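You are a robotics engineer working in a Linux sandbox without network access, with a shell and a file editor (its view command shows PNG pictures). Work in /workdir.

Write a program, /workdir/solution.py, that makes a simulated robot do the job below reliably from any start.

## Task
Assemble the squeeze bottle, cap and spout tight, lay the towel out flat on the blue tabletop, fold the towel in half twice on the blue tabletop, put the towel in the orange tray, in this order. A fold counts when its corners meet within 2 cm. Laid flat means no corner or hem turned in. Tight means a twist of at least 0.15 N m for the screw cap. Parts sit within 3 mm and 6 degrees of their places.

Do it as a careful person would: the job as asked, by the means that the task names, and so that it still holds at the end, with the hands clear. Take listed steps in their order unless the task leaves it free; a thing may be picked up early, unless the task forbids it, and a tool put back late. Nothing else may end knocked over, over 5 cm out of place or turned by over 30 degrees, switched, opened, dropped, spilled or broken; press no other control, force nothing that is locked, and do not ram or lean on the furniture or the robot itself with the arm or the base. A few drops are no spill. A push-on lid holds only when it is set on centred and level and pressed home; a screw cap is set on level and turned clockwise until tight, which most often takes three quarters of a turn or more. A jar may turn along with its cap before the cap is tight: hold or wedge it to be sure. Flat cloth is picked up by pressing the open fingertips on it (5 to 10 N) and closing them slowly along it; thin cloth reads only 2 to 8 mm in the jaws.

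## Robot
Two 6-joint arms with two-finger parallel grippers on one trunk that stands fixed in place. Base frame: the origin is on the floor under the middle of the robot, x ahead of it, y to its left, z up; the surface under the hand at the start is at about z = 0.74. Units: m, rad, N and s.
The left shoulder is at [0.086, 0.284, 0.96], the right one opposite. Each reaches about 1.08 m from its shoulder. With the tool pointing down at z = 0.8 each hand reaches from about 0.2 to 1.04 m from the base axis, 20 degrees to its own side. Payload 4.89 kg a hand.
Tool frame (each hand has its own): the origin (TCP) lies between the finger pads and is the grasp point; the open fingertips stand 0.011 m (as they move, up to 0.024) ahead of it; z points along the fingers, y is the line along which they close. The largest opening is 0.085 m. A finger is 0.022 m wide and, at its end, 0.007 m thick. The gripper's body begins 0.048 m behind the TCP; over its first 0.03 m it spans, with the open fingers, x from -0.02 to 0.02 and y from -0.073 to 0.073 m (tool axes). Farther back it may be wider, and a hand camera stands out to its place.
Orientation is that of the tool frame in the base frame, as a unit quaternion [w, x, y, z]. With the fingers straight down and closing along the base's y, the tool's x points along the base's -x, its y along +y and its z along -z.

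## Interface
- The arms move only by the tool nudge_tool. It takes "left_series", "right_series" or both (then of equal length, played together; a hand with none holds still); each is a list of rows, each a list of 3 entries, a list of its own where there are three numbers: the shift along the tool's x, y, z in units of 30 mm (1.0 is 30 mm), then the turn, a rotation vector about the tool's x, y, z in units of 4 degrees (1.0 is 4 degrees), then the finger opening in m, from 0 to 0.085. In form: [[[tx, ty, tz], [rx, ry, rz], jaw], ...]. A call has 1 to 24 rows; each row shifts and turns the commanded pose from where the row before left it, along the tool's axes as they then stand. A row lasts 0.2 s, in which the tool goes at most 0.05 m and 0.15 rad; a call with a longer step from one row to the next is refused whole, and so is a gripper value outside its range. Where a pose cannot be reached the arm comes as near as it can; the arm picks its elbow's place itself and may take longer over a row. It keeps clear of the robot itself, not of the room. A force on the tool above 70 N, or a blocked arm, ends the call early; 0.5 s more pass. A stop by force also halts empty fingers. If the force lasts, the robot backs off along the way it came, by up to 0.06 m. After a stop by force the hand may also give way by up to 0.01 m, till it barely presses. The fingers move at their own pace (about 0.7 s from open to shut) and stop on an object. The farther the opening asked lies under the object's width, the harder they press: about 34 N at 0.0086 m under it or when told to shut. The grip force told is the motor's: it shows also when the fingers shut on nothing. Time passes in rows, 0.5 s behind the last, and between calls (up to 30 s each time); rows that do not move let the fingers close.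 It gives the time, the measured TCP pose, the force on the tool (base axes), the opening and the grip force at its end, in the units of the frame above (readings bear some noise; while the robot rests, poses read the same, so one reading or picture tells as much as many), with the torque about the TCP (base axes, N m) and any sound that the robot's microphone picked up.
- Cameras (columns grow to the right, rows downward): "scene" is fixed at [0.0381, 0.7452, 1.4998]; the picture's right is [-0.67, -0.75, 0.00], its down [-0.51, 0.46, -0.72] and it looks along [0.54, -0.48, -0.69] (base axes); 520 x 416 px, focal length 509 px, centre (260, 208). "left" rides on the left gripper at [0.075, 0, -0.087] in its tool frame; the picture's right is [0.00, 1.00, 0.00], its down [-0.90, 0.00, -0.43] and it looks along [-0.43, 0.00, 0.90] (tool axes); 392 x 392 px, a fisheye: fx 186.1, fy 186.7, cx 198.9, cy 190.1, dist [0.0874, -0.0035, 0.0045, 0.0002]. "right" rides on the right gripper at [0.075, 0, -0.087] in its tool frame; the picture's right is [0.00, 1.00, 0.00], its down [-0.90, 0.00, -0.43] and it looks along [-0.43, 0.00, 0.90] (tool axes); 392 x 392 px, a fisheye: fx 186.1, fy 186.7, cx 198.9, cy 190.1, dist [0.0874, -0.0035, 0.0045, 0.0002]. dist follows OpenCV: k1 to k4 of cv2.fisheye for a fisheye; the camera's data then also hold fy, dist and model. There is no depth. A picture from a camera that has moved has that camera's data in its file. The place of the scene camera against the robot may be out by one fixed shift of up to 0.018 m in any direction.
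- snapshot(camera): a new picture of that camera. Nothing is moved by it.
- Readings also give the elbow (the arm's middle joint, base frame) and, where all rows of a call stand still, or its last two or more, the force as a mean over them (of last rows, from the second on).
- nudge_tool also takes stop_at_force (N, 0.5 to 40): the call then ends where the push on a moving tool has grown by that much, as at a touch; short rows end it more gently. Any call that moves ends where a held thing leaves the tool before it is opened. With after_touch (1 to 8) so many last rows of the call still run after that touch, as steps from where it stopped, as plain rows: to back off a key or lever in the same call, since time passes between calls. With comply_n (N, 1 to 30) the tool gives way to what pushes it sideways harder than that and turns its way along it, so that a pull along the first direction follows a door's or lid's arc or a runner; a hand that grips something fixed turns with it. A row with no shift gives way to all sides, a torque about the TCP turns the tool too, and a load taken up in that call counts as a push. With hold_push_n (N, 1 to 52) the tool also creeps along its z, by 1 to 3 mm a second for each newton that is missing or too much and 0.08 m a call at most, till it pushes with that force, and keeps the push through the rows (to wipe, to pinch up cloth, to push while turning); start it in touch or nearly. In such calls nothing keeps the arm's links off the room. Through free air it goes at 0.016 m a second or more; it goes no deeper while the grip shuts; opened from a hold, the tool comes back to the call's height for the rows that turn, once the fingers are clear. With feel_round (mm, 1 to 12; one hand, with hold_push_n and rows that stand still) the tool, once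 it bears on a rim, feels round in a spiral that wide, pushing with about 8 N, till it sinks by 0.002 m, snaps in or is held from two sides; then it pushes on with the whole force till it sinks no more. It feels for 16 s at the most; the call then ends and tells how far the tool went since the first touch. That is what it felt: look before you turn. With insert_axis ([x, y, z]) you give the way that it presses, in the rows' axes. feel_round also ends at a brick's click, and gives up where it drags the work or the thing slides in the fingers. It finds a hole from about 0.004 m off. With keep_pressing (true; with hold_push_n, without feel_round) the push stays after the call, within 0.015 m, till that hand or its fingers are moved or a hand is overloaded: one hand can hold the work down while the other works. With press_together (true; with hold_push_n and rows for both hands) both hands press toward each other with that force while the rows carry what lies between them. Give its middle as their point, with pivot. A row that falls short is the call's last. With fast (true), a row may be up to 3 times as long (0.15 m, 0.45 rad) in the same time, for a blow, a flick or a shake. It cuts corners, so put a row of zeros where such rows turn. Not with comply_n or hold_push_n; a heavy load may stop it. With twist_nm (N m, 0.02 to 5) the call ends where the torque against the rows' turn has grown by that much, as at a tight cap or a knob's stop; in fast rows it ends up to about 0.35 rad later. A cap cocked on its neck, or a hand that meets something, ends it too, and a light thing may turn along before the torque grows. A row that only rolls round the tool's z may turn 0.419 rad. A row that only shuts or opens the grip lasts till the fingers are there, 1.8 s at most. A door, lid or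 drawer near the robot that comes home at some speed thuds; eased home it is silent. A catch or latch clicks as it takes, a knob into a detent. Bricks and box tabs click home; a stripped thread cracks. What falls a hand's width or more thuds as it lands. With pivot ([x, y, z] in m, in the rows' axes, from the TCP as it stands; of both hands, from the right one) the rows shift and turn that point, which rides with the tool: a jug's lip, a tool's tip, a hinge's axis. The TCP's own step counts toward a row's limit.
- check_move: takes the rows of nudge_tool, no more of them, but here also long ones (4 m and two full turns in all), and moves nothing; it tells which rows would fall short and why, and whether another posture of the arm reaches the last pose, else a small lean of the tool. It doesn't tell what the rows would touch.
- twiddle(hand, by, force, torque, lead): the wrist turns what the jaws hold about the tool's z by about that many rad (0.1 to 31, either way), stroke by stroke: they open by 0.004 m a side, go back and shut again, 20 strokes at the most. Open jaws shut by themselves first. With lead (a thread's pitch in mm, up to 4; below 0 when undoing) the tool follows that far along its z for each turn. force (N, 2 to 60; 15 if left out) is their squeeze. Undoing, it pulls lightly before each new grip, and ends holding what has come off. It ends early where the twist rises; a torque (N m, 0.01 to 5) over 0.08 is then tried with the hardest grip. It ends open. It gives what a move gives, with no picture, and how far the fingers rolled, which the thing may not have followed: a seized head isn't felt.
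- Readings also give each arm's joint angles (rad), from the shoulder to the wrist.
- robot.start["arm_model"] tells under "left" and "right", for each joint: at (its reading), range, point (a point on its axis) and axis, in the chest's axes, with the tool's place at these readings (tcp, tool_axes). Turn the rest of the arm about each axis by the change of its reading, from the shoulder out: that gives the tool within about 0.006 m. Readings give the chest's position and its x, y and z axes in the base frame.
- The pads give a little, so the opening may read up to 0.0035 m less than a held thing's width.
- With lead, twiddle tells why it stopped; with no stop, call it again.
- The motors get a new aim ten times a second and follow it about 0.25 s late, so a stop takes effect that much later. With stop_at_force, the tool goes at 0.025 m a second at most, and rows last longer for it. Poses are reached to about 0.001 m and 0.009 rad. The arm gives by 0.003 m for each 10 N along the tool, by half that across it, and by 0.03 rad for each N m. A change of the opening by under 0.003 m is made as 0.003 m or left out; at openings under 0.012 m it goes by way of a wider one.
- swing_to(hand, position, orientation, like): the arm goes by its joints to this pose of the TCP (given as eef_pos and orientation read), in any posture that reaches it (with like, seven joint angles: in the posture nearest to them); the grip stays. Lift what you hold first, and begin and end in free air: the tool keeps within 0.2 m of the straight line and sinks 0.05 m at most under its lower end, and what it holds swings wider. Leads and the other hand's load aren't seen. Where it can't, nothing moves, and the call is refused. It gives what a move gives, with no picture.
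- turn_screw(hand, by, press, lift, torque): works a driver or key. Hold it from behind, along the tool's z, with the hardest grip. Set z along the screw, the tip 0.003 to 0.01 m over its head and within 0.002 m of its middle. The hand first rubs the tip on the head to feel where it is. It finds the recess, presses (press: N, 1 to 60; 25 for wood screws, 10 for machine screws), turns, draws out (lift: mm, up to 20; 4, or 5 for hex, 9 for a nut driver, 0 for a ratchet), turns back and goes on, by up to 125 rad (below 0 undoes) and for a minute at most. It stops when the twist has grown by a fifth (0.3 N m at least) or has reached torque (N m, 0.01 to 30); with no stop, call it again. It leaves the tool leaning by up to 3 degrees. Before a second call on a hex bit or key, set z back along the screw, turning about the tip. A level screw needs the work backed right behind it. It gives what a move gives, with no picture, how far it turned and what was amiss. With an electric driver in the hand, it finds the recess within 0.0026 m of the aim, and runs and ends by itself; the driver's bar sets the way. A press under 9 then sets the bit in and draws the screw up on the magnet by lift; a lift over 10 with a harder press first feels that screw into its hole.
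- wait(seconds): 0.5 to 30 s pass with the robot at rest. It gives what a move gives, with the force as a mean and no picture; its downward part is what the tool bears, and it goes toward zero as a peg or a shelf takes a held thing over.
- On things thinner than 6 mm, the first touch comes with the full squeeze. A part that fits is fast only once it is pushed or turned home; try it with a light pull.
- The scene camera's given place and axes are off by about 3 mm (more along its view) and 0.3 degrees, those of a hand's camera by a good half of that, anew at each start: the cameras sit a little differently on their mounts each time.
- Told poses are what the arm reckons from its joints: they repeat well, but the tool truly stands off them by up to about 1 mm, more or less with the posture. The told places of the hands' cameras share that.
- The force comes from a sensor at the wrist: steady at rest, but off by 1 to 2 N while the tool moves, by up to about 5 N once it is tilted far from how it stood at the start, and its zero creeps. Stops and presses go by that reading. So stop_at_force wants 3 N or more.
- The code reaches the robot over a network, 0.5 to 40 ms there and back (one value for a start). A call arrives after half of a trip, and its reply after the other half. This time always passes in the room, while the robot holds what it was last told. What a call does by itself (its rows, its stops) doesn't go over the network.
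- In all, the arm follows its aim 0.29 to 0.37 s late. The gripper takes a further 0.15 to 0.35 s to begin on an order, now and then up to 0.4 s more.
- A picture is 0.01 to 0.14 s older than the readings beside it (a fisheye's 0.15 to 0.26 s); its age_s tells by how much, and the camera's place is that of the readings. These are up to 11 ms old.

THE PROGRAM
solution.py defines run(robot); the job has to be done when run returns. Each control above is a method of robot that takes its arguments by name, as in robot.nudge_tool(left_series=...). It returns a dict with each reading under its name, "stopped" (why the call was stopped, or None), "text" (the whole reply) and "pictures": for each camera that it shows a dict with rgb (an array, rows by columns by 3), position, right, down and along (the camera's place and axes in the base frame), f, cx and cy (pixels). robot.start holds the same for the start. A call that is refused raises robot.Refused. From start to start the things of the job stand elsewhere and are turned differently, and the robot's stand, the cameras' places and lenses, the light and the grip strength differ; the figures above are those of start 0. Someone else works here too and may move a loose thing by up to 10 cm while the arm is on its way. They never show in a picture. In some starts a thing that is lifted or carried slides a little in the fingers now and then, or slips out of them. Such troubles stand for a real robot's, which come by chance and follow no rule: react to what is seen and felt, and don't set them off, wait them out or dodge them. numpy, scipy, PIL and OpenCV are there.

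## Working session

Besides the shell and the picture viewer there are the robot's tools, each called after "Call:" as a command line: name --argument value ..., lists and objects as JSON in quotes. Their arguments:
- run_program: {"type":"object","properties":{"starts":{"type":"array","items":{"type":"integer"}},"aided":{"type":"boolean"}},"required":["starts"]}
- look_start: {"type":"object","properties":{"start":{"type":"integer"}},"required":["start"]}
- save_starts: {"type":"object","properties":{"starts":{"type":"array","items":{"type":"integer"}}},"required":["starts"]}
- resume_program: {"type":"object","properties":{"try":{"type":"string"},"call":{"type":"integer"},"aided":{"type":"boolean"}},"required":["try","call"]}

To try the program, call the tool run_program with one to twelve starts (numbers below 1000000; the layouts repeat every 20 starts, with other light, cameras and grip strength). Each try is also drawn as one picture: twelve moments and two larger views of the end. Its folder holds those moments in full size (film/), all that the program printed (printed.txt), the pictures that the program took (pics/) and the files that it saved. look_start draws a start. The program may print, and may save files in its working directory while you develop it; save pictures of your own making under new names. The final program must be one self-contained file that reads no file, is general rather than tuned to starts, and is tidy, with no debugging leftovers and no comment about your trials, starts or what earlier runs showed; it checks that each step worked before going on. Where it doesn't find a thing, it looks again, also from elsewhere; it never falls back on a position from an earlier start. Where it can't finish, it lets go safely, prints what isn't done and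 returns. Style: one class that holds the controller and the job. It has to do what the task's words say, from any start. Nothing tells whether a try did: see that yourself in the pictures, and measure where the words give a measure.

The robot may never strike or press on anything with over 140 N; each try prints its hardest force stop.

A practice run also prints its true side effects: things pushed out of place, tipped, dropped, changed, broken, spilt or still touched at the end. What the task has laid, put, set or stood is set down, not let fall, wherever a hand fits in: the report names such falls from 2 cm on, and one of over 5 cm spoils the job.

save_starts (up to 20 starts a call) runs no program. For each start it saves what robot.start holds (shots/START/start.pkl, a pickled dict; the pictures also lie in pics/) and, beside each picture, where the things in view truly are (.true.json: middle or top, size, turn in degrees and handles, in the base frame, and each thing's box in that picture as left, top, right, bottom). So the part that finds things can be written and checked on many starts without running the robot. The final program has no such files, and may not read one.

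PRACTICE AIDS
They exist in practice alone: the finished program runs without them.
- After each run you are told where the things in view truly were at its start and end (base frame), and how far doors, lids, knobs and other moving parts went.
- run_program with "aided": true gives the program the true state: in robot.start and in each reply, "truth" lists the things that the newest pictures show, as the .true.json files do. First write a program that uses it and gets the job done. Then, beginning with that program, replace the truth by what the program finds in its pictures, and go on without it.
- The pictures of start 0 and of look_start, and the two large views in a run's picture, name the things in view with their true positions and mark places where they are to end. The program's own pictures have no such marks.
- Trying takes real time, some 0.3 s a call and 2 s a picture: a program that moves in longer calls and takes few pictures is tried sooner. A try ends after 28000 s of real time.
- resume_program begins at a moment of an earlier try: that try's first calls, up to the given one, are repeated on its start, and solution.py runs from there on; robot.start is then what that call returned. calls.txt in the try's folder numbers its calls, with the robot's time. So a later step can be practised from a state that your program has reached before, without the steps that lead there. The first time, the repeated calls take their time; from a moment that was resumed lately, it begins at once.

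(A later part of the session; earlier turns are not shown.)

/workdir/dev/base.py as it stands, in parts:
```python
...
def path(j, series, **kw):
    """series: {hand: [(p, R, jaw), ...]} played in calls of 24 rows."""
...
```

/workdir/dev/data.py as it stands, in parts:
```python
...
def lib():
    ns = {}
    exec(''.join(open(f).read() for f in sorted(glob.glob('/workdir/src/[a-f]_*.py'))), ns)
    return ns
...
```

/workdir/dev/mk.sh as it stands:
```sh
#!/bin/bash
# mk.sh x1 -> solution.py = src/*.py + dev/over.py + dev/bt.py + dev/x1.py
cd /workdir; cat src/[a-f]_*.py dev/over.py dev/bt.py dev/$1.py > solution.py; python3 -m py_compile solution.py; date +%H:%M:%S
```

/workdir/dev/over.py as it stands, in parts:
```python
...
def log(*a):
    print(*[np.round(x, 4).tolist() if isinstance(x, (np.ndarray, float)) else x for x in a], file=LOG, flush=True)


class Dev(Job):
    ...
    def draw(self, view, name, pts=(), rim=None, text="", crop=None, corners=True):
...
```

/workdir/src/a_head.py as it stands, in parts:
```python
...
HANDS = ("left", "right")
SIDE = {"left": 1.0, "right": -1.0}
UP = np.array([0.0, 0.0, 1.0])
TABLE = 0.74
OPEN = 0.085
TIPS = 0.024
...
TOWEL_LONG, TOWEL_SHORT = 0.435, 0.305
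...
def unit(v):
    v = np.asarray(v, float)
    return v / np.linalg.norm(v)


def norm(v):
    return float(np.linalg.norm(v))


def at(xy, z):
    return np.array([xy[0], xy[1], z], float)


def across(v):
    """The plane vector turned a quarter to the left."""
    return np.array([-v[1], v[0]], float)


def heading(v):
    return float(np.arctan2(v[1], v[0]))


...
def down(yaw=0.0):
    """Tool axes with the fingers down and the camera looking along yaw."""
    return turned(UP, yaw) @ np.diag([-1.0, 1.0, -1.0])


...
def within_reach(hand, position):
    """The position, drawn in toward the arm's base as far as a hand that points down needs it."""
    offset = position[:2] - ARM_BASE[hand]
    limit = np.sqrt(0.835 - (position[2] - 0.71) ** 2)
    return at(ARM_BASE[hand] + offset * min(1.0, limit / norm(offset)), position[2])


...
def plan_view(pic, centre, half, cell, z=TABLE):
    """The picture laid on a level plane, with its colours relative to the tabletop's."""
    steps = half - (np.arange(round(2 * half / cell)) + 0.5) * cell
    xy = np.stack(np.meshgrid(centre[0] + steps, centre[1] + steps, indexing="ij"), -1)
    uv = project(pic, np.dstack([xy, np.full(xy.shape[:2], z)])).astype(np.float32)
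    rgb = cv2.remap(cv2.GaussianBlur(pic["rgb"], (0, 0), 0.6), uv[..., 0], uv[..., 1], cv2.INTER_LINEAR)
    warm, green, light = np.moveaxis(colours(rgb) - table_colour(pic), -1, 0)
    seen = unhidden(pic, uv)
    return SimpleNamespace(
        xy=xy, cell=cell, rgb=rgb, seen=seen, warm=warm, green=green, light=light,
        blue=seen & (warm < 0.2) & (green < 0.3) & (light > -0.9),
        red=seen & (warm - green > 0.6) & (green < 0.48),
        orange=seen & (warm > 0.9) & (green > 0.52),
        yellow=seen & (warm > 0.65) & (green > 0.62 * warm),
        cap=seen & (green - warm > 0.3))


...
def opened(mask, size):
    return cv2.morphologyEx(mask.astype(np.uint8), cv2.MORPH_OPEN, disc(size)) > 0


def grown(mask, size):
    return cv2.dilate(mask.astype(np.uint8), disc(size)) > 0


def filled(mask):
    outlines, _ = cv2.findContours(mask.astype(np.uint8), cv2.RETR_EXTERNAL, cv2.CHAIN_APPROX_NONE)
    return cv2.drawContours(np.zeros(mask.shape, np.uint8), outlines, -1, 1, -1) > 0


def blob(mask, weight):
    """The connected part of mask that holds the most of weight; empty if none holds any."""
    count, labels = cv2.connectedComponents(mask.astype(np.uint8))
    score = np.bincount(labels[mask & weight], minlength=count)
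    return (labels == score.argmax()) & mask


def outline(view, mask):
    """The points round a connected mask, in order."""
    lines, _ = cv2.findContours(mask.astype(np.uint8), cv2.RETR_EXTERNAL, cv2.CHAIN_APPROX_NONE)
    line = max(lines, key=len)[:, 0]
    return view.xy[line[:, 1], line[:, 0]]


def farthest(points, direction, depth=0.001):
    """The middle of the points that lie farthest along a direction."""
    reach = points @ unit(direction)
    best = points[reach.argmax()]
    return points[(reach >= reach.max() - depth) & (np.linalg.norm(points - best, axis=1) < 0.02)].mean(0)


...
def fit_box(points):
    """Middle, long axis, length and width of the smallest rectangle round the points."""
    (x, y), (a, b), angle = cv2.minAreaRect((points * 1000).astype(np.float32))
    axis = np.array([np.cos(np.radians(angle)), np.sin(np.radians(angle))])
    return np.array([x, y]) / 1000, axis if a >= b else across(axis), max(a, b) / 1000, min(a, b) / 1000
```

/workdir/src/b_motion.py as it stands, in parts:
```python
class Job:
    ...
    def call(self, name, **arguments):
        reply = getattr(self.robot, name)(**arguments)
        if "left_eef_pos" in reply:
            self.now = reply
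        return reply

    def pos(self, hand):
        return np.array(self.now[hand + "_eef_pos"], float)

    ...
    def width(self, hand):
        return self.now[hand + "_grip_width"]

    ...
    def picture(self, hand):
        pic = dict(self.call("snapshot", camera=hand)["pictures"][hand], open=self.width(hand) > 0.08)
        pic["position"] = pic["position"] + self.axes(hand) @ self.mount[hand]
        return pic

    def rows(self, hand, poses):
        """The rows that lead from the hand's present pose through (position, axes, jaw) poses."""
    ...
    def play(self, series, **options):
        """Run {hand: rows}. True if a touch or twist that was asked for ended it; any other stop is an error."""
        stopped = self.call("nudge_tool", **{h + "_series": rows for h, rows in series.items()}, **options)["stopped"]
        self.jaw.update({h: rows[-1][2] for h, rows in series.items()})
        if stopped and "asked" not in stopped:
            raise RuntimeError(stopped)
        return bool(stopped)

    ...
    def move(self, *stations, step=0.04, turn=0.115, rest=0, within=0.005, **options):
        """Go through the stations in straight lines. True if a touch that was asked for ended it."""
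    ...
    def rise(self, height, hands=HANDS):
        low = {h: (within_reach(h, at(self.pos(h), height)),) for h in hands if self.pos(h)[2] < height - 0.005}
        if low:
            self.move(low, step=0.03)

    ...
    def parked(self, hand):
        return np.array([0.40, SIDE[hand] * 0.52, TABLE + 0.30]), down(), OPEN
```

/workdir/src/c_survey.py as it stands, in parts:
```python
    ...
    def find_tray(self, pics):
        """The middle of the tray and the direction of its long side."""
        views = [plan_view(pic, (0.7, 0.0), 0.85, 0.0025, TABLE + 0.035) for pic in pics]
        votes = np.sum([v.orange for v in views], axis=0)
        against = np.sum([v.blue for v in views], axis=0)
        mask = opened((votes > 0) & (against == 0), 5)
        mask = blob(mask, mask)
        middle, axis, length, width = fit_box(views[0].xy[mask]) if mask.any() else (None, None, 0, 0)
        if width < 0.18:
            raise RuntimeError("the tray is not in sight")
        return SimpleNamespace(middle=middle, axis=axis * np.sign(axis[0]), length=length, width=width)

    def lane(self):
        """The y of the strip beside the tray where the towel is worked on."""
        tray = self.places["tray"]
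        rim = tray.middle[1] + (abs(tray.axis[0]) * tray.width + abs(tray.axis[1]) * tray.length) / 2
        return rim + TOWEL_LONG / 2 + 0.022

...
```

```bash
cd /workdir && cat dev/over.py dev/bt.py dev/x7.py dev/sum.sh dev/mont.py dev/data.py; ls runs | tail -40; nproc; free -g
```

```text
import pickle, sys, time, traceback
LOG = open("log.txt", "w")
NAMES = {"bottle": "squeeze bottle", "tube": "dip tube", "cap": "screw cap", "spout": "spout", "seated tube": "dip tube", "tight cap": "screw cap"}


def log(*a):
    print(*[np.round(x, 4).tolist() if isinstance(x, (np.ndarray, float)) else x for x in a], file=LOG, flush=True)


class Dev(Job):
    n = 0
    truth = {}
    calls = 0
    last = {}

    def call(self, name, **a):
        r = super().call(name, **a)
        self.calls += 1
        for t in r.get("truth") or []:
            self.truth[t["name"]] = t
        if name not in ("snapshot", "check_move"):
            extra = [l for l in r["text"].split("\n") if not l.startswith(("left_", "right_", "time", "chest", "left joints", "right joints", "truth", "stops so"))]
            print(self.calls, name, "t=%.1f" % r["time"], {k: v for k, v in a.items() if "series" not in k},
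                  *["| %s %s F%s T%s w%.4f" % (h[0], r[h + "_eef_pos"], r[h + "_force"], r[h + "_wrist_torque"], r[h + "_grip_width"]) for h in HANDS if h + "_series" in a or a.get("hand") == h or name == "wait"],
                  extra, file=open("trace.txt", "a"))
            for l in extra:
                if l.startswith("heard"): log("  ", self.calls, l)
        return r

    def picture(self, hand):
        pic = super().picture(hand)
        pickle.dump(dict(pic=pic, truth=dict(self.truth), hand=hand, pos=self.pos(hand), axes=self.axes(hand), edge=self.edge), open("p%03d.pkl" % self.calls, "wb"))
        for n in ("squeeze bottle", "dip tube", "screw cap", "spout", "dip tube holder"):
            t = self.truth.get(n)
            if t:
                c = np.array(t["centre"]); old = self.last.get(n)
                if old is not None and (norm(c - old[0]) > 0.0018 or abs(t["tilt"] - old[1]) > 1):
                    rel = self.axes("left").T @ (c - self.pos("left"))
                    log("     ", self.calls, n, c, "tilt", t["tilt"], *(("inhand", (rel * 1000).round(1)) if norm(rel) < 0.09 and self.width("left") < 0.04 else ()))
                    old = None
                if old is None: self.last[n] = (c, t["tilt"])
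        return pic

    def locate(self, name, *a, **k):
        p = super().locate(name, *a, **k)
        t = self.truth.get(NAMES[name])
        if t:
            c = np.array(t["centre"][:2]); y = np.radians(t["yaw"])
            if name == "spout": c = c - 0.0085 * np.array([np.cos(y), np.sin(y)])
            log(" locate", self.calls, name, "err", ((p - c) * 1000).round(1), round(np.degrees(self.nozzle - y)) if name == "spout" else "")
        return p

    def survey(self, *a, **k):
        super().survey(*a, **k)
        log(" survey", self.calls, "edge", self.edge, "tray", self.places["tray"].middle, {k: np.round(v, 3).tolist() for k, v in self.leads.items()})
        cv2.imwrite("things%03d.png" % self.calls, self.map.things.astype(np.uint8) * 255)

    def calibrate(self, *a):
        super().calibrate(*a)
        log(" mount", self.mount["left"] * 1000)

    def draw(self, view, name, pts=(), rim=None, text="", crop=None, corners=True):
        o = view.rgb[..., ::-1].copy()
        px = lambda p: (int((view.xy[0, 0, 1] - p[1]) / view.cell), int((view.xy[0, 0, 0] - p[0]) / view.cell))
        if rim is not None:
            for p in rim[::4]: o[px(p)[1], px(p)[0]] = (0, 255, 255)
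        for p in pts: cv2.drawMarker(o, px(p), (255, 0, 0), cv2.MARKER_CROSS, 12, 1)
        if "towel" in self.truth and corners:
            for p in self.truth["towel"]["own_corners"]: cv2.circle(o, px(p), 4, (0, 200, 0), 1)
        if crop: o = o[crop[0]:-crop[0], crop[1]:-crop[1]].copy()
        cv2.putText(o, text, (130, 14), 0, 0.45, (0, 255, 255))
        cv2.imwrite(name + ".png", o)


def helpers(j, h="left"):
    last = {}
    def tell(tag):
        pic = j.picture(h)
        cv2.imwrite("s%03d_%s.png" % (j.calls, tag), pic["rgb"][..., ::-1])
        log(tag, j.calls, "pos", j.pos(h), "w", j.width(h), "F", j.force(h), "T", j.now["left_wrist_torque"], "q6", j.now["left_joint angles"][-1], j.now.get("stopped") or "")
        for n in ("squeeze bottle", "dip tube", "screw cap", "spout", "dip tube holder"):
            t = j.truth.get(n)
            if t:
                d = [v for k, v in t.items() if k not in ("name", "box", "size")]
                if last.get(n) != d: log("     ", n, d)
                last[n] = d
    def exact(p, R, jaw=None):
        j.go(h, p, R, jaw, rest=2)
        if norm(j.pos(h) - p) > 0.0004: j.go(h, p, R, rest=2)
    return tell, exact


def run(robot):
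    j = Dev(robot)
    try:
        j.survey()
        for step in (j.place_bottle, j.fit_tube, j.fit_cap, j.fit_spout, j.free_bottle):
            log(step.__name__, j.calls, j.now["time"])
            step()
        j.picture("left")
        log("END", [(n, j.truth[n]["centre"], j.truth[n]["tilt"]) for n in ("squeeze bottle", "screw cap", "spout")])
    except Exception:
        log('EXC', traceback.format_exc().split(chr(10))[-2], [f.name + ':%d' % f.lineno for f in traceback.extract_tb(sys.exc_info()[2])]); j.picture("left")
#!/bin/bash
for d in runs/$1_start*; do echo "== ${d##*start}: $(grep -E 'inhand|EXC|heard|survey|END' $d/log.txt | tail -n +2 | sed -E 's/\[0\.[0-9]+, -?0\.[0-9]+, 0\.[0-9]+\] tilt/t/; s/ +/ /g; s/dip tube/tube/; s/screw cap/cap/; s/inhand //; s/^END.*/END/; s/(survey [0-9]+).*/\1/' | grep -v ', 7[345]\.[0-9]\]' | cut -c1-150 | tr '\n' ';')"; done
import sys
from PIL import Image, ImageDraw
# usage: mont.py out cols scale [crop l,t,r,b or -] files...
out, cols, scale, crop = sys.argv[1], int(sys.argv[2]), float(sys.argv[3]), sys.argv[4]
ims = []
for f in sys.argv[5:]:
    im = Image.open(f).convert("RGB")
    if crop != "-": im = im.crop(tuple(map(int, crop.split(","))))
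    im = im.resize((int(im.width * scale), int(im.height * scale)), Image.BICUBIC)
    p = f.split("/")
    ImageDraw.Draw(im).text((3, 3), (p[1] + " " if len(p) > 2 else "") + p[-1][:-4], fill=(255, 255, 0))
    ims.append(im)
w, h = max(i.width for i in ims), max(i.height for i in ims)
W = Image.new("RGB", (w * cols, h * ((len(ims) + cols - 1) // cols)))
for k, im in enumerate(ims): W.paste(im, ((k % cols) * w, (k // cols) * h))
W.save(out)
import pickle, glob, sys, numpy as np, cv2
sys.path.insert(0, '/workdir')
def lib():
    ns = {}
    exec(''.join(open(f).read() for f in sorted(glob.glob('/workdir/src/[a-f]_*.py'))), ns)
    return ns
def old(s, name):
    p = pickle.load(open('/workdir/runs/%s_start%d/%s.pkl' % ('004' if s < 10 else '005', s, name), 'rb'))
    t = p['truth']
    return p['pic'], (t if isinstance(t, dict) else {x['name']: x for x in t})
008_start8
009_start13
010_start13
011_start0
011_start1
011_start11
011_start12
011_start2
011_start8
012_start0
013_start4
014_start4
015_start0
015_start4
015_start8
016_start8
017_start0
017_start14
017_start17
017_start19
017_start3
017_start8
018_start0
018_start14
018_start17
018_start19
018_start3
018_start8
019_start1
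019_start10
019_start11
019_start12
019_start2
019_start23
019_start4
019_start43
019_start5
019_start6
019_start7
019_start9
2
               total        used        free      shared  buff/cache   available
Mem:               3           0           3           0           0           3
Swap:              0           0           0
```

```bash
cd /workdir && ls runs/018_start3 runs/018_start3/film | head -80; tail -30 runs/018_start3/calls.txt | cut -c1-220; tail -20 runs/018_start3/trace.txt | cut -c1-400
```

```text
runs/018_start3:
calls.txt
film
film.png
log.txt
p002.pkl
p003.pkl
p005.pkl
p006.pkl
p008.pkl
p009.pkl
p012.pkl
p022.pkl
p024.pkl
p026.pkl
p028.pkl
p030.pkl
p032.pkl
p039.pkl
p051.pkl
p053.pkl
p059.pkl
p065.pkl
p076.pkl
p085.pkl
pics
printed.txt
solution.py
things010.png
trace.txt

runs/018_start3/film:
00_0s.png
01_11s.png
02_22s.png
03_33s.png
04_48s.png
05_61s.png
06_72s.png
07_85s.png
08_98s.png
09_110s.png
10_183s.png
11_203s.png
56 91.5 s nudge_tool
57 93.6 s nudge_tool
58 98.0 s nudge_tool
59 98.1 s snapshot
60 103.6 s nudge_tool
61 104.6 s nudge_tool
62 108.3 s nudge_tool
63 110.5 s nudge_tool
64 111.9 s nudge_tool
65 112.0 s snapshot
66 113.3 s nudge_tool
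67 114.3 s wait
68 115.3 s nudge_tool
69 117.2 s nudge_tool
70 118.6 s nudge_tool
71 120.8 s nudge_tool
72 183.2 s twiddle
73 184.2 s nudge_tool
74 185.5 s nudge_tool
75 188.1 s nudge_tool
76 188.1 s snapshot
77 190.6 s nudge_tool
78 192.7 s nudge_tool
79 193.5 s nudge_tool
80 194.5 s wait
81 195.6 s nudge_tool
82 197.4 s nudge_tool
83 199.1 s nudge_tool
84 202.5 s nudge_tool
85 202.5 s snapshot
63 nudge_tool t=110.5 {} | r [0.4195, 0.3572, 0.8042] F[1.8, -1.9, 2.3] T[-0.08, 0.2, 0.29] w0.0559 []
64 nudge_tool t=111.9 {} | l [0.4377, 0.3633, 0.9797] F[-0.3, 0.2, 0.0] T[-0.05, -0.04, 0.01] w0.0329 []
66 nudge_tool t=113.3 {} | l [0.4222, 0.3635, 0.9114] F[-0.2, 0.0, 0.4] T[0.0, -0.01, 0.02] w0.0329 []
67 wait t=114.3 {'seconds': 0.5} | l [0.4222, 0.3635, 0.9114] F[0.0, 0.1, 0.2] T[-0.01, 0.01, 0.03] w0.0329 | r [0.4194, 0.3573, 0.8043] F[2.1, -1.5, 1.8] T[-0.07, 0.2, 0.31] w0.0564 []
68 nudge_tool t=115.3 {} | l [0.424, 0.3632, 0.9114] F[-0.5, 0.4, 0.0] T[-0.07, -0.06, 0.03] w0.0329 []
69 nudge_tool t=117.2 {'stop_at_force': 4} | l [0.4242, 0.363, 0.9026] F[0.5, 0.2, 0.4] T[-0.02, 0.06, 0.03] w0.0329 ["stopped in row 6 (left hand): the force on the tool changed by as much as was asked; the commanded pose now lies on the row's line, as far along as the tool got"]
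70 nudge_tool t=118.6 {'hold_push_n': 6} | l [0.4244, 0.3631, 0.9021] F[0.2, -0.2, 4.5] T[0.0, 0.13, 0.03] w0.0329 []
71 nudge_tool t=120.8 {'hold_push_n': 6, 'twist_nm': 0.3} | l [0.424, 0.3628, 0.9016] F[-2.1, -2.3, 4.7] T[-0.04, 0.1, 0.04] w0.0329 []
72 twiddle t=183.2 {'hand': 'left', 'by': 20, 'force': 15, 'torque': 0.25, 'lead': 3} | l [0.4231, 0.3627, 0.8925] F[0.0, 0.0, 0.0] T[-0.01, 0.02, 0.02] w0.0487 ['fingers rolled: 12.828', 'strokes: 6', 'stopped: the twist at the wrist rose to the torque asked for']
73 nudge_tool t=184.2 {} | l [0.4231, 0.3627, 0.8925] F[0.4, -0.4, -0.1] T[0.05, 0.06, 0.02] w0.0487 []
74 nudge_tool t=185.5 {} | l [0.4226, 0.3623, 0.9699] F[0.1, -0.3, -0.5] T[0.03, 0.02, 0.0] w0.0487 []
75 nudge_tool t=188.1 {} | l [0.6939, 0.3405, 0.9303] F[0.2, 0.1, 0.4] T[-0.01, 0.04, 0.01] w0.0487 []
77 nudge_tool t=190.6 {} | l [0.6927, 0.4158, 0.8539] F[0.5, -0.1, 0.3] T[0.02, 0.08, 0.02] w0.0307 []
78 nudge_tool t=192.7 {'stop_at_force': 4} | l [0.6928, 0.4161, 0.8195] F[0.0, 0.1, 0.4] T[-0.02, 0.0, 0.02] w0.0307 []
79 nudge_tool t=193.5 {} | l [0.6927, 0.4161, 0.8195] F[0.2, -0.2, 0.4] T[0.02, 0.03, 0.02] w0.0307 []
80 wait t=194.5 {'seconds': 0.5} | l [0.6927, 0.4161, 0.8195] F[0.0, 0.0, 0.4] T[-0.02, 0.01, 0.01] w0.0307 | r [0.4195, 0.3573, 0.8043] F[2.2, -1.4, 2.1] T[-0.11, 0.23, 0.32] w0.0564 []
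81 nudge_tool t=195.6 {} | l [0.6918, 0.4161, 0.8185] F[0.3, -0.1, 0.5] T[0.01, 0.05, 0.01] w0.0307 []
82 nudge_tool t=197.4 {} | l [0.6919, 0.416, 0.8186] F[1.2, -0.2, 0.8] T[0.0, 0.1, 0.01] w0.0127 []
83 nudge_tool t=199.1 {} | l [0.6919, 0.4162, 0.8388] F[0.4, 0.0, -0.4] T[-0.01, 0.06, 0.0] w0.0127 []
84 nudge_tool t=202.5 {} | l [0.5444, 0.3858, 0.9803] F[0.2, 0.2, -0.1] T[-0.02, 0.05, 0.01] w0.0000 ['heard: thud', 'stopped in row 15 (left hand): the held thing left the tool; the commanded pose is now the measured one']
```

```bash
cd /workdir && python3 - <<'E'
import json,glob,numpy as np
for s in range(20):
    T={}
    for f in glob.glob(f'shots/{s}/pics/*.true.json'):
        d=json.load(open(f))
        for t in (d if isinstance(d,list) else d.get('things',d)):
            T[t['name']]=t
    if s==0:
        print(list(T)); print(T['towel'])
    tr=[t for n,t in T.items() if 'tray' in n]
    tx,ty=(tr[0]['centre'][0]+.11,tr[0]['centre'][1]+.365) if tr else (np.nan,np.nan)
    o=np.array([tx-.35,ty])
    f=lambda n:(np.round(np.array(T[n]['centre'][:2])-o,2).tolist(),round(T[n].get('yaw',0))) if n in T else None
    lf=[n for n in T if 'leaf' in n or 'instr' in n or 'card' in n]
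    print(s,'o',o.round(2),'trayyaw',round(tr[0]['yaw']) if tr else None,'holder',f('dip tube holder'),'towel',f('towel'),'leaf',f(lf[0]) if lf else None,'cap',f('screw cap'),'bottle',f('squeeze bottle'))
E
```

```text
['squeeze bottle', 'dip tube', 'screw cap', 'spout', 'towel', 'blue tabletop', 'tray', 'dip tube holder']
{'name': 'towel', 'centre': [0.65, 0.091, 0.76], 'corners': [[0.576, 0.231, 0.741], [0.606, -0.022, 0.742], [0.722, 0.026, 0.758], [0.681, 0.235, 0.744]], 'top_z': 0.804, 'own_corners': [[0.599, 0.023, 0.741], [0.655, -0.021, 0.743], [0.639, 0.209, 0.741], [0.576, 0.231, 0.741]], 'lies_open': 0.28, 'box': [60, 152, 152, 223]}Traceback (most recent call last):
  File "<stdin>", line 11, in <module>
KeyError: 'centre'
```

```bash
cd /workdir && ls runs/011_start0 runs/011_start1 runs/011_start12 | head -120; cat runs/011_start0/log.txt | cut -c1-260 | head -60
```

```text
runs/011_start0:
c026.png
c031.png
c047.png
c052.png
c068.png
c073.png
calls.txt
film
film.png
log.txt
m002.png
m023.png
m044.png
m065.png
m086.png
p002.pkl
p023.pkl
p026.pkl
p031.pkl
p044.pkl
p047.pkl
p052.pkl
p065.pkl
p068.pkl
p073.pkl
p086.pkl
pics
printed.txt
solution.py
trace.txt

runs/011_start1:
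calls.txt
film
film.png
log.txt
m002.png
m022.png
m030.png
m038.png
m046.png
p002.pkl
p022.pkl
p025.pkl
p030.pkl
p033.pkl
p038.pkl
p041.pkl
p046.pkl
pics
printed.txt
solution.py
trace.txt

runs/011_start12:
c026.png
c031.png
c042.png
c047.png
c068.png
c073.png
calls.txt
film
film.png
log.txt
m002.png
m023.png
m039.png
m065.png
m086.png
p002.pkl
p023.pkl
p026.pkl
p031.pkl
p039.pkl
p042.pkl
p047.pkl
p065.pkl
p068.pkl
p073.pkl
p086.pkl
pics
printed.txt
solution.py
trace.txt
see 2 t 2.5 share 0.302 sides [0.253, 0.22, 0.106, 0.145] true 0.28 0.804 [[0.599, 0.023, 0.741], [0.655, -0.021, 0.743], [0.639, 0.209, 0.741], [0.576, 0.231, 0.741]]
  pinch 6 left [0.5932, 0.2179, 0.7662] 0.0055
  pinch 11 right [0.5821, -0.0038, 0.7675] 0.0023
pass -1 True
see 23 t 61.0 share 0.992 sides [0.42, 0.428, 0.301, 0.297] true 0.94 0.756 [[0.423, -0.128, 0.741], [0.704, -0.166, 0.741], [0.707, 0.261, 0.741], [0.41, 0.257, 0.741]]
  pinch 29 left [0.6947, 0.2515, 0.7662] 0.0023
  pinch 34 right [0.6943, -0.1608, 0.7656] 0.0023
pass 1 True
see 44 t 107.1 share 1.04 sides [0.438, 0.451, 0.304, 0.303] true 1.0 0.755 [[0.411, -0.169, 0.741], [0.714, -0.164, 0.741], [0.72, 0.269, 0.742], [0.412, 0.267, 0.741]]
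  pinch 50 left [0.4243, 0.2586, 0.766] 0.0023
  pinch 55 right [0.4242, -0.159, 0.7655] 0.0023
pass -1 True
see 65 t 150.1 share 1.014 sides [0.453, 0.44, 0.301, 0.297] true 0.94 0.757 [[0.412, -0.167, 0.741], [0.703, -0.165, 0.741], [0.705, 0.27, 0.741], [0.403, 0.267, 0.741]]
  pinch 71 left [0.6939, 0.2609, 0.7662] 0.0023
  pinch 76 right [0.6917, -0.1584, 0.7655] 0.0023
pass 1 True
see 86 t 195.4 share 1.016 sides [0.439, 0.455, 0.3, 0.301] true 0.95 0.756 [[0.424, -0.178, 0.741], [0.725, -0.165, 0.741], [0.711, 0.268, 0.741], [0.411, 0.259, 0.741]]
```

```bash
cd /workdir && python3 - <<'E'
import json,glob,numpy as np
for s in range(20):
    T={}
    for f in glob.glob(f'shots/{s}/pics/*.true.json'):
        d=json.load(open(f))
        for t in (d if isinstance(d,list) else d.get('things',d)):
            T[t['name']]=t
    if s==0: print(T['blue tabletop'],T['tray'])
    c=lambda t: t.get('centre') or t.get('top') or t.get('top_centre') or [v for k,v in t.items() if isinstance(v,list) and len(v)==3][0]
    tb=T['blue tabletop']
    o=np.array(c(tb)[:2])-[.35,0]
    f=lambda n:(np.round(np.array(c(T[n])[:2])-o,2).tolist(),round(T[n].get('yaw',0))) if n in T else None
    print(s,'o',o.round(2),round(tb.get('yaw',0)),'tray',f('tray'),'holder',f('dip tube holder'),'towel',f('towel'),'cap',f('screw cap'),'bottle',f('squeeze bottle'))
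E
python3 dev/mont.py /tmp/m.png 3 0.6 - runs/011_start0/m0{02,23,44,65,86}.png runs/011_start1/m022.png runs/011_start12/m0{23,39,65}.png
```

```text
{'name': 'blue tabletop', 'top': [0.72, 0.05, 0.74], 'size': [1.38, 0.7], 'yaw': 90.0} {'name': 'tray', 'top': [0.61, -0.315, 0.744], 'size': [0.219, 0.294], 'yaw': -90.0}
0 o [0.37 0.05] 90 tray ([0.24, -0.36], -90) holder ([0.38, 0.36], -59) towel ([0.28, 0.04], 0) cap ([0.1, 0.39], -122) bottle ([0.37, 0.49], -37)
1 o [ 0.42 -0.05] 90 tray ([0.24, -0.36], -90) holder ([0.39, 0.22], -91) towel ([0.24, 0.03], 0) cap ([0.12, 0.37], -48) bottle ([0.29, 0.33], -47)
2 o [0.37 0.  ] 90 tray ([0.24, -0.36], -90) holder ([0.38, 0.27], -125) towel ([0.25, 0.04], 0) cap ([0.1, 0.34], -121) bottle ([0.27, 0.34], -56)
3 o [0.37 0.05] 90 tray ([0.24, -0.36], -90) holder ([0.34, 0.38], -117) towel ([0.26, -0.01], 0) cap ([0.44, 0.46], 92) bottle ([0.31, 0.25], -96)
4 o [0.32 0.05] 90 tray ([0.24, -0.36], -90) holder ([0.35, 0.32], -114) towel ([0.31, 0.01], 0) cap ([0.18, 0.42], -27) bottle ([0.06, 0.15], -117)
5 o [0.32 0.05] 90 tray ([0.24, -0.36], -90) holder ([0.36, 0.28], -124) towel ([0.3, 0.05], 0) cap ([0.14, 0.2], -114) bottle ([0.25, 0.45], -69)
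6 o [ 0.37 -0.1 ] 90 tray ([0.24, -0.36], -90) holder ([0.38, 0.28], -101) towel ([0.33, 0.06], 0) cap ([0.21, 0.31], -165) bottle ([0.1, 0.33], 119)
7 o [0.32 0.  ] 90 tray ([0.24, -0.36], -90) holder ([0.29, 0.35], -80) towel ([0.18, 0.03], 0) cap ([0.19, 0.4], -54) bottle ([0.19, 0.25], -60)
8 o [0.42 0.05] 90 tray ([0.24, -0.36], -90) holder None towel ([0.29, 0.08], 0) cap ([0.46, 0.42], 98) bottle ([0.35, 0.46], -169)
9 o [0.32 0.05] 90 tray ([0.24, -0.36], -90) holder ([0.33, 0.32], -110) towel ([0.24, 0.03], 0) cap ([0.29, 0.23], 175) bottle ([0.44, 0.46], 81)
10 o [0.32 0.1 ] 90 tray ([0.24, -0.36], -90) holder ([0.42, 0.26], -88) towel ([0.22, -0.0], 0) cap ([0.23, 0.46], -125) bottle ([0.19, 0.26], -92)
11 o [0.42 0.1 ] 90 tray ([0.24, -0.36], -90) holder ([0.41, 0.29], -76) towel ([0.24, 0.04], 0) cap ([0.28, 0.32], -53) bottle ([0.14, 0.35], 16)
12 o [0.47 0.  ] 90 tray ([0.24, -0.36], -90) holder None towel ([0.22, 0.09], 0) cap ([0.35, 0.37], -108) bottle ([0.22, 0.32], -126)
13 o [ 0.42 -0.05] 90 tray ([0.24, -0.36], -90) holder ([0.38, 0.32], -103) towel ([0.26, 0.08], 0) cap ([0.3, 0.31], 17) bottle ([0.19, 0.35], 128)
14 o [0.32 0.1 ] 90 tray ([0.24, -0.36], -90) holder None towel ([0.23, 0.04], 0) cap ([0.18, 0.2], 158) bottle ([0.23, 0.41], -150)
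15 o [0.37 0.  ] 90 tray ([0.24, -0.36], -90) holder ([0.39, 0.26], -106) towel ([0.28, -0.0], 0) cap ([0.19, 0.33], 133) bottle ([0.15, 0.21], -120)
16 o [0.32 0.05] 90 tray ([0.24, -0.36], -90) holder ([0.38, 0.26], -99) towel ([0.3, -0.0], 0) cap ([0.2, 0.28], 121) bottle ([0.22, 0.43], 86)
17 o [ 0.32 -0.1 ] 90 tray ([0.24, -0.36], -90) holder ([0.43, 0.27], -86) towel ([0.26, 0.05], 0) cap ([0.22, 0.4], -101) bottle ([0.08, 0.26], -83)
18 o [ 0.42 -0.05] 90 tray ([0.24, -0.36], -90) holder ([0.38, 0.31], -84) towel ([0.24, 0.03], 0) cap ([0.13, 0.33], 87) bottle ([0.19, 0.27], -1)
19 o [ 0.47 -0.1 ] 90 tray ([0.24, -0.36], -90) holder ([0.3, 0.34], -60) towel ([0.23, 0.04], 0) cap ([0.45, 0.37], -115) bottle ([0.07, 0.2], -130)
```

View /tmp/m.png

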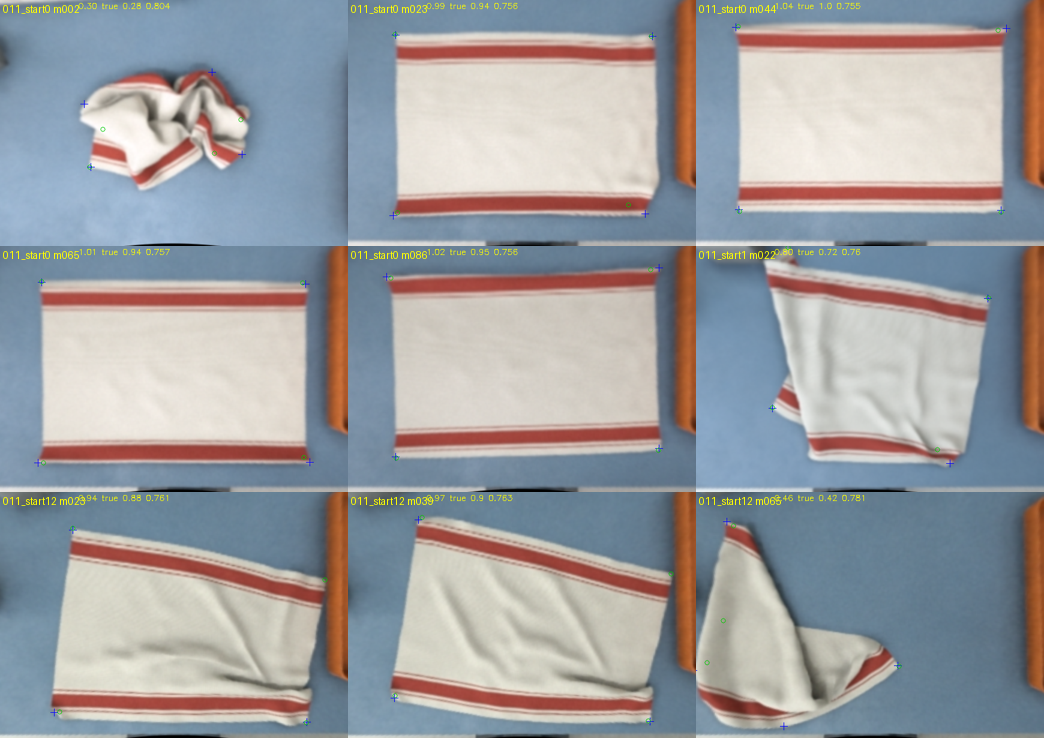

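```bash
cd /workdir && python3 - <<'E'
import sys,pickle; sys.path.insert(0,'dev')
from data import *
L=lib()
out=[]
for f in ['011_start1/p022','011_start1/p030','011_start12/p023','011_start12/p026']:
    p=pickle.load(open('runs/'+f+'.pkl','rb')); pic=p['pic']; pic.setdefault('open',True)
    out.append(cv2.resize(pic['rgb'],None,fx=1.3,fy=1.3))
    if f.endswith('p022'):
        v=L['plan_view'](pic,(0.81,0.17),0.06,0.01,0.76)
        np.set_printoptions(precision=2,linewidth=200,suppress=True)
        print(v.warm); print(v.light)
cv2.imwrite('/tmp/m.png',np.vstack([np.hstack(out[:2]),np.hstack(out[2:])])[...,::-1])
E
cat runs/011_start12/log.txt | cut -c1-200 | head -20; grep -n "def see_towel" -A25 runs/011_start12/solution.py | tail -30
```

```text
[[ 0.06  0.06  0.06  0.08  0.1   0.15  0.12  0.11  0.2   0.28  0.29  0.25]
 [ 0.3   0.32  0.32  0.33  0.57  0.84  0.63  0.33  0.3   0.25  0.28  0.26]
 [ 0.33  0.35  0.35  0.35  0.66  1.29  0.49  0.36  0.35  0.27  0.24  0.22]
 [ 0.32  0.34  0.34  0.34  0.39  1.1   1.23  0.42  0.35  0.32  0.2   0.01]
 [ 0.33  0.35  0.34  0.34  0.34  0.47  1.08  0.51  0.35  0.32  0.29  0.06]
 [ 0.33  0.34  0.34  0.34  0.34  0.34  0.37  0.35  0.34  0.3   0.3   0.12]
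 [ 0.28  0.33  0.33  0.32  0.32  0.32  0.32  0.33  0.32  0.31  0.3   0.13]
 [-0.    0.17  0.27  0.28  0.27  0.28  0.28  0.27  0.28  0.29  0.3   0.13]
 [-0.01 -0.02  0.08  0.23  0.25  0.26  0.26  0.26  0.26  0.26  0.28  0.27]
 [-0.01 -0.02 -0.01  0.    0.04  0.05  0.04  0.06  0.05  0.06  0.05  0.32]
 [-0.01 -0.01 -0.01 -0.01 -0.02 -0.02 -0.02 -0.02 -0.04 -0.03 -0.04  0.23]
 [-0.01 -0.01 -0.   -0.01 -0.02 -0.03 -0.03 -0.02 -0.04 -0.04 -0.04  0.17]]
[[-0.18 -0.24 -0.29 -0.31 -0.3  -0.28 -0.31 -0.53 -0.32 -0.15 -0.4  -1.09]
 [ 0.15  0.14  0.17  0.17  0.17  0.13  0.05  0.07  0.07 -0.2  -0.17 -0.84]
 [ 0.02  0.11  0.13  0.17  0.18 -0.22  0.01 -0.01  0.06 -0.37 -0.22 -0.23]
 [ 0.17 -0.13  0.12  0.16  0.16 -0.01 -0.4  -0.09  0.03 -0.35 -0.49 -0.42]
 [ 0.19  0.15  0.15  0.17  0.17  0.11 -0.22 -0.05  0.09 -0.38 -0.51 -0.49]
 [ 0.21  0.19  0.17  0.18  0.19  0.16  0.14  0.14  0.14 -0.38 -0.55 -0.62]
 [ 0.18  0.16  0.16  0.17  0.16  0.16  0.16  0.17  0.13 -0.35 -0.55 -0.59]
 [-0.05  0.01  0.04  0.02  0.02  0.02  0.05  0.04  0.03 -0.15 -0.56 -0.63]
 [-0.03 -0.08 -0.11 -0.07 -0.08 -0.09 -0.07 -0.06 -0.07 -0.1  -0.32 -0.42]
 [-0.05 -0.08 -0.13 -0.22 -0.27 -0.27 -0.27 -0.27 -0.26 -0.24 -0.3   0.29]
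 [-0.06 -0.07 -0.08 -0.11 -0.17 -0.2  -0.2  -0.2  -0.21 -0.19 -0.24 -0.07]
 [-0.08 -0.06 -0.04 -0.04 -0.06 -0.07 -0.08 -0.08 -0.09 -0.09 -0.11 -0.14]]
see 2 t 2.5 share 0.32 sides [0.285, 0.225, 0.144, 0.14] true 0.3 0.8 [[0.644, 0.021, 0.741], [0.694, -0.031, 0.743], [0.704, 0.226, 0.741], [0.571, 0.205, 0.741]]
  pinch 6 left [0.5877, 0.2169, 0.7658] 0.0016
  pinch 11 right [0.6179, -0.0071, 0.7678] 0.0031
pass -1 True
see 23 t 60.5 share 0.942 sides [0.421, 0.593, 0.305, 0.45] true 0.88 0.761 [[0.48, -0.221, 0.742], [0.718, -0.252, 0.741], [0.804, 0.168, 0.741], [0.498, 0.19, 0.741]]
  pinch 29 left [0.7919, 0.1646, 0.7662] 0.002
  MOVE SHORT at call 32 None {'right': ([0.837, -0.461, 0.776], [0.8379, -0.4616, 0.793])}
  pinch 34 right [0.8373, -0.4623, 0.7985] 0.0
pass 1 False
see 39 t 91.0 share 0.975 sides [0.428, 0.597, 0.3, 0.464] true 0.9 0.763 [[0.483, -0.211, 0.746], [0.728, -0.249, 0.741], [0.822, 0.166, 0.741], [0.525, 0.211, 0.741]]
  pinch 45 left [0.8098, 0.1679, 0.766] 0.0027
  MOVE SHORT at call 48 stopped in row 6 (right hand): the held thing left the tool; the commanded pose is now the measured one {'right': ([0.849, -0.459, 0.776], [0.85, -0.4597, 0.7785])}
  pinch 50 right [0.8502, -0.4599, 0.7699] 0.0331
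  MOVE SHORT at call 51 stopped in row 3 (right hand): the held thing left the tool; the commanded pose is now the measured one {'left': ([0.65, 0.305, 1.084], [0.7832, 0.1901, 0.8172]), 'right': ([0.
pass 1 True
see 65 t 173.1 share 0.463 sides [0.178, 0.373, 0.255, 0.216] true 0.42 0.781 [[0.574, -0.049, 0.742], [0.65, 0.244, 0.741], [0.808, 0.227, 0.741], [0.58, 0.271, 0.741]]
  pinch 71 left [0.5658, 0.2817, 0.7675] 0.002
  pinch 76 right [0.4934, 0.0991, 0.7671] 0.0031
pass -1 True
see 86 t 228.4 share 0.559 sides [0.306, 0.234, 0.199, 0.222] true 0.52 0.782 [[0.61, -0.222, 0.743], [0.756, -0.085, 0.741], [0.777, 0.104, 0.741], [0.571, 0.057, 0.747]]
289-        """Press the open fingers on the cloth and shut them along it. True if they hold some."""
290-        self.move({hand: (at(spot, max(self.pos(hand)[2], TABLE + 0.07)), axes, opening)}, {hand: (at(spot, TABLE + 0.036),)}, rest=1)
291-        self.go(hand, at(spot, TABLE + 0.012), step=0.004, stop_at_force=4)
--
425:    def see_towel(self, *a, **k):
426-        t = super().see_towel(*a, **k)
427-        if t:
428-            tr = self.truth.get("towel", {})
429-            c = t.corners
430-            sides = np.array([norm(c[-1, 1] - c[-1, -1]), norm(c[1, 1] - c[1, -1]), norm(c[1, 1] - c[-1, 1]), norm(c[1, -1] - c[-1, -1])])
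431-            log("see", self.calls, "t", self.now["time"], "share", round(t.share, 3), "sides", sides.round(3), "true", tr.get("lies_open"), tr.get("top_z"), tr.get("own_corners"))
432-            self.draw(t.view, "m%03d" % self.calls, c.values(), None, "%.2f true %s %s" % (t.share, tr.get("lies_open"), tr.get("top_z")), (215, 130))
433-        return t
434-
435-    def pinch(self, hand, *a, **k):
436-        ok = super().pinch(hand, *a, **k)
437-        log("  pinch", self.calls, hand, self.pos(hand), self.width(hand))
438-        return ok
439-
440-
441-def run(robot):
442-    j = Dev(robot)
443-    T = {t["name"]: t for t in robot.start["truth"]}
444-    tx, ty, _ = T["blue tabletop"]["top"]
445-    j.edge = tx - 0.35
446-    lane = ty
447-    try:
448-        t = j.see_towel(T["towel"]["centre"])
449-        end = -1
450-        for n in range(4):
```

View /tmp/m.png

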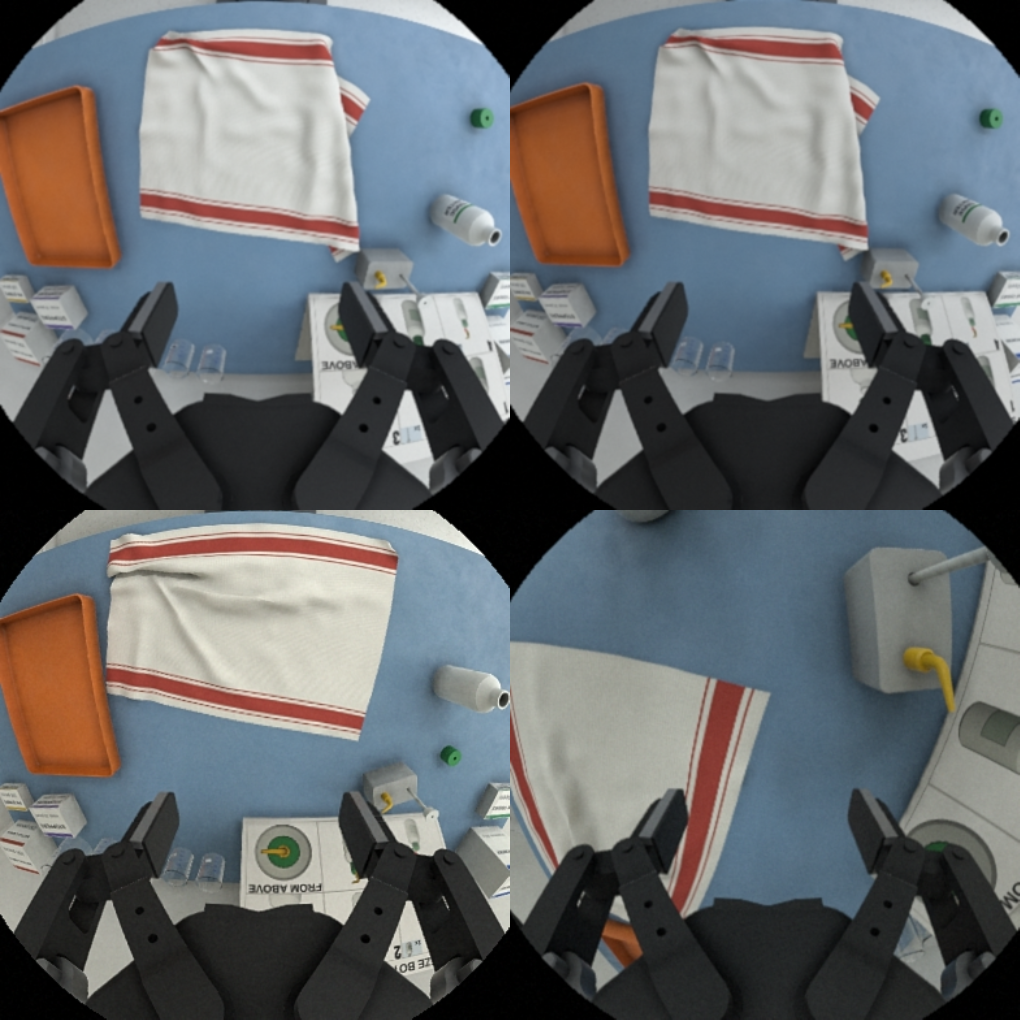

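```bash
cd /workdir && cp src/e_towel.py dev/old/e_towel_v1.py && python3 - <<'E'
import re
s=open('src/a_head.py').read()
s=s.replace("xy=xy, cell=cell, rgb=rgb, seen=seen,","xy=xy, cell=cell, eye=pic[\"position\"], rgb=rgb, seen=seen,")
s+='''
def inside(box, points, margin=0.0):
    offset = points - box.middle
    return (np.abs(offset @ box.axis) < box.length / 2 + margin) & (np.abs(offset @ across(box.axis)) < box.width / 2 + margin)


def behind(view, box):
    """Where a box that stands on the table covers a plan view."""
    shares = np.linspace(0, box.height / (view.eye[2] - TABLE), 3)
    return np.any([inside(box, view.xy + (view.eye[:2] - view.xy) * s, 0.004) for s in shares], axis=0)


'''
open('src/a_head.py','w').write(s)
s=open('src/c_survey.py').read()
s=s.replace("length=length, width=width)","length=length, width=width, height=0.035)")
open('src/c_survey.py','w').write(s)
E
cat > src/e_towel.py <<'E'

    # ---- seeing the towel ----

    def cloth_mask(self, view):
        x = view.xy[..., 0] - self.edge
        pale = view.seen & (x > 0.003) & (x < 0.45) & (view.warm > 0.19) & (view.green < 0.5)
        pale &= ~grown(view.orange, 0.004 / view.cell) & ~np.any([behind(view, box) for box in self.places.values()], axis=0)
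        return filled(blob(opened(pale, 0.004 / view.cell), opened(view.red, 0.005 / view.cell)))

    def see_towel(self, centre, height=0.28):
        """Look down on the towel: its outline, its box and the four points farthest toward the box's corners."""
        hand, other = ("right", "left") if centre[1] < 0.1 else ("left", "right")
        self.rise(TABLE + 0.17)
        self.move({hand: (within_reach(hand, at(centre, TABLE + height) + [0.075, 0, 0]), down(), OPEN), other: self.parked(other)}, rest=1)
        view = plan_view(self.picture(hand), centre, 0.40, 0.001)
        mask = self.cloth_mask(view)
        if mask.sum() < 5000:
            return None
        rim = outline(view, mask)
        middle, axis, length, depth = fit_box(rim)
        if abs(axis[1]) < abs(axis[0]):
            axis, length, depth = across(axis), depth, length
        left = axis * np.sign(axis[1])
        far = -across(left)
        corners = {(i, j): farthest(rim, i * far + j * left) for i in (-1, 1) for j in (-1, 1)}
        return SimpleNamespace(view=view, mask=mask, rim=rim, middle=middle, left=left, far=far, length=length, depth=depth,
                               corners=corners, share=mask.sum() * view.cell ** 2 / (TOWEL_LONG * TOWEL_SHORT))

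    # ---- handling cloth ----

    def press(self, grips, opening):
        """Bring the fingertips of the hands, {hand: (spot, axes)}, down on the cloth."""
        self.move({h: (at(p, max(self.pos(h)[2], TABLE + 0.1)), r, opening) for h, (p, r) in grips.items()},
                  {h: (at(p, TABLE + 0.05),) for h, (p, r) in grips.items()}, rest=1, within=0.002)
        self.move({h: (at(p, TABLE + TIPS + 0.004), r) for h, (p, r) in grips.items()}, step=0.005, stop_at_force=5)

    def pinch(self, grips, opening=0.04, push=7):
        """Press the open fingers on the cloth and shut them along it. True if every hand holds some."""
        self.press(grips, opening)
        jaws = [*[opening] * 5, *np.arange(opening, 0.001, -0.005), 0, 0, 0]
        self.play({h: [[[0, 0, 0], [0, 0, 0], float(w)] for w in jaws] for h in grips}, hold_push_n=push)
        return all(self.width(h) > 0.001 for h in grips)

    def let_go(self, outward, opening=0.045):
        """Open the fingers away from the cloth's body, {hand: direction}, and lift them off."""
        start = {h: self.pos(h) for h in outward}
        self.move(*[{h: (start[h] + at(d, 0) * w / 2, None, w) for h, d in outward.items()} for w in (0.014, 0.024, 0.034, opening)], rest=3)
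        self.move({h: (self.pos(h) + 0.08 * UP,) for h in outward}, step=0.02)

    def pair(self, middle, left, half, height):
        """A station with the hands side by side along left, shutting across it, the fingertips at that height."""
        return {h: (at(middle + SIDE[h] * half * left, TABLE + TIPS + height), down(heading(-SIDE[h] * left))) for h in HANDS}
E
cat > dev/tw.py <<'E'


class Tw(Dev):
    def setup(self):
        T = {t["name"]: t for t in self.robot.start["truth"]}
        self.truth.update(T)
        if "blue tabletop" not in T or "tray" not in T:
            self.call("snapshot", camera="scene")
            T = self.truth
        tx, ty, _ = T["blue tabletop"]["top"]
        self.edge = tx - 0.36
        self.places["tray"] = SimpleNamespace(middle=np.array([tx - .11, ty - .365]), axis=np.array([1., 0]), length=.3, width=.225, height=.035)
        if "dip tube holder" in T:
            t = T["dip tube holder"]; y = np.radians(t["yaw"])
            self.places["holder"] = SimpleNamespace(middle=np.array(t["centre"][:2]), axis=np.array([np.cos(y), np.sin(y)]), length=.084, width=.052, height=.05)

    def see_towel(self, *a, **k):
        t = super().see_towel(*a, **k)
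        if t:
            tr = self.truth.get("towel", {})
            c = t.corners
            sides = np.array([norm(c[-1, 1] - c[-1, -1]), norm(c[1, 1] - c[1, -1]), norm(c[1, 1] - c[-1, 1]), norm(c[1, -1] - c[-1, -1])])
            own = np.array(tr["own_corners"])
            gaps = [round(norm(own[i] - own[k]) * 1000) for i in range(4) for k in range(i) if norm(own[i] - own[k]) < .1]
            log("see", self.calls, "t", self.now["time"], "share", round(t.share, 3), "sides", sides.round(3), "true", tr.get("lies_open"), tr.get("top_z"), gaps or tr.get("own_corners"))
            self.draw(t.view, "m%03d" % self.calls, c.values(), None, "%.2f true %s %s %s" % (t.share, tr.get("lies_open"), tr.get("top_z"), gaps), (195, 110))
        return t

    def pinch(self, grips, *a, **k):
        ok = super().pinch(grips, *a, **k)
        log("  pinch", self.calls, [(h[0], self.pos(h).round(3).tolist(), self.width(h)) for h in grips])
        return ok

    def shot(self, tag=""):
        pic = self.call("snapshot", camera="scene")["pictures"]["scene"]
        cv2.imwrite("s%03d%s.png" % (self.calls, tag), pic["rgb"][..., ::-1])


def guarded(j, f):
    try:
        f()
    except Exception:
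        log('EXC', traceback.format_exc().split(chr(10))[-2], [f.name + ':%d' % f.lineno for f in traceback.extract_tb(sys.exc_info()[2])]); j.shot()
E
sed -i 's#dev/bt.py dev/\$1.py#dev/bt.py dev/tw.py dev/$1.py#' dev/mk.sh
cat > dev/y1.py <<'E'


def run(robot):
    j = Tw(robot); j.setup()
    def f():
        home = np.array([j.edge + .19, j.lane()])
        t = j.see_towel(home)
        c = t.corners
        ends = {s: (c[-1, s] + c[1, s]) / 2 for s in (-1, 1)}
        mid, left = (ends[1] + ends[-1]) / 2, unit(ends[1] - ends[-1]); far = -across(left)
        half = norm(ends[1] - ends[-1]) / 2 - 0.012
        st = j.pair(mid, left, half, 0)
        j.pinch({h: (p[:2], r) for h, (p, r) in st.items()})
        j.move(j.pair(mid, left, half, 0.15), step=0.015, rest=2); j.shot()
        j.move(j.pair(mid - .06 * far, left, half, 0.15), step=0.015, rest=2)
        j.move(j.pair(mid - .04 * far, left, half, 0.12), j.pair(mid + .0 * far, left, half, 0.09), j.pair(mid + .08 * far, left, half, 0.015), j.pair(mid + .09 * far, left, half, 0.004), step=0.012)
        j.shot()
        j.let_go({h: far for h in HANDS})
        t = j.see_towel(home)
        c = t.corners
        # two-hand feasibility
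        mid = t.middle
        for name, lf in (("leftfar", unit(t.far + 0.02 * t.left)), ("leftnear", unit(-t.far + 0.02 * t.left))):
            for half in (0.064,):
                a = j.pair(mid + [0, 0], np.array([0, 1.]), 0.15, 0.15); b = j.pair(mid, lf, 0.15, 0.15); d = j.pair(mid, lf, half, 0.15); e = j.pair(mid, lf, half, 0.0)
                g = j.pair(mid, np.array([0, 1.]), half, 0.23)
                r = j.call("check_move", **{h + "_series": j.rows(h, [(*s[h], 0.04) for s in (a, b, d, e, d, g)]) for h in HANDS})
                log(name, r["text"])
    guarded(j, f)
E
dev/mk.sh y1
```

```text
06:08:50
```

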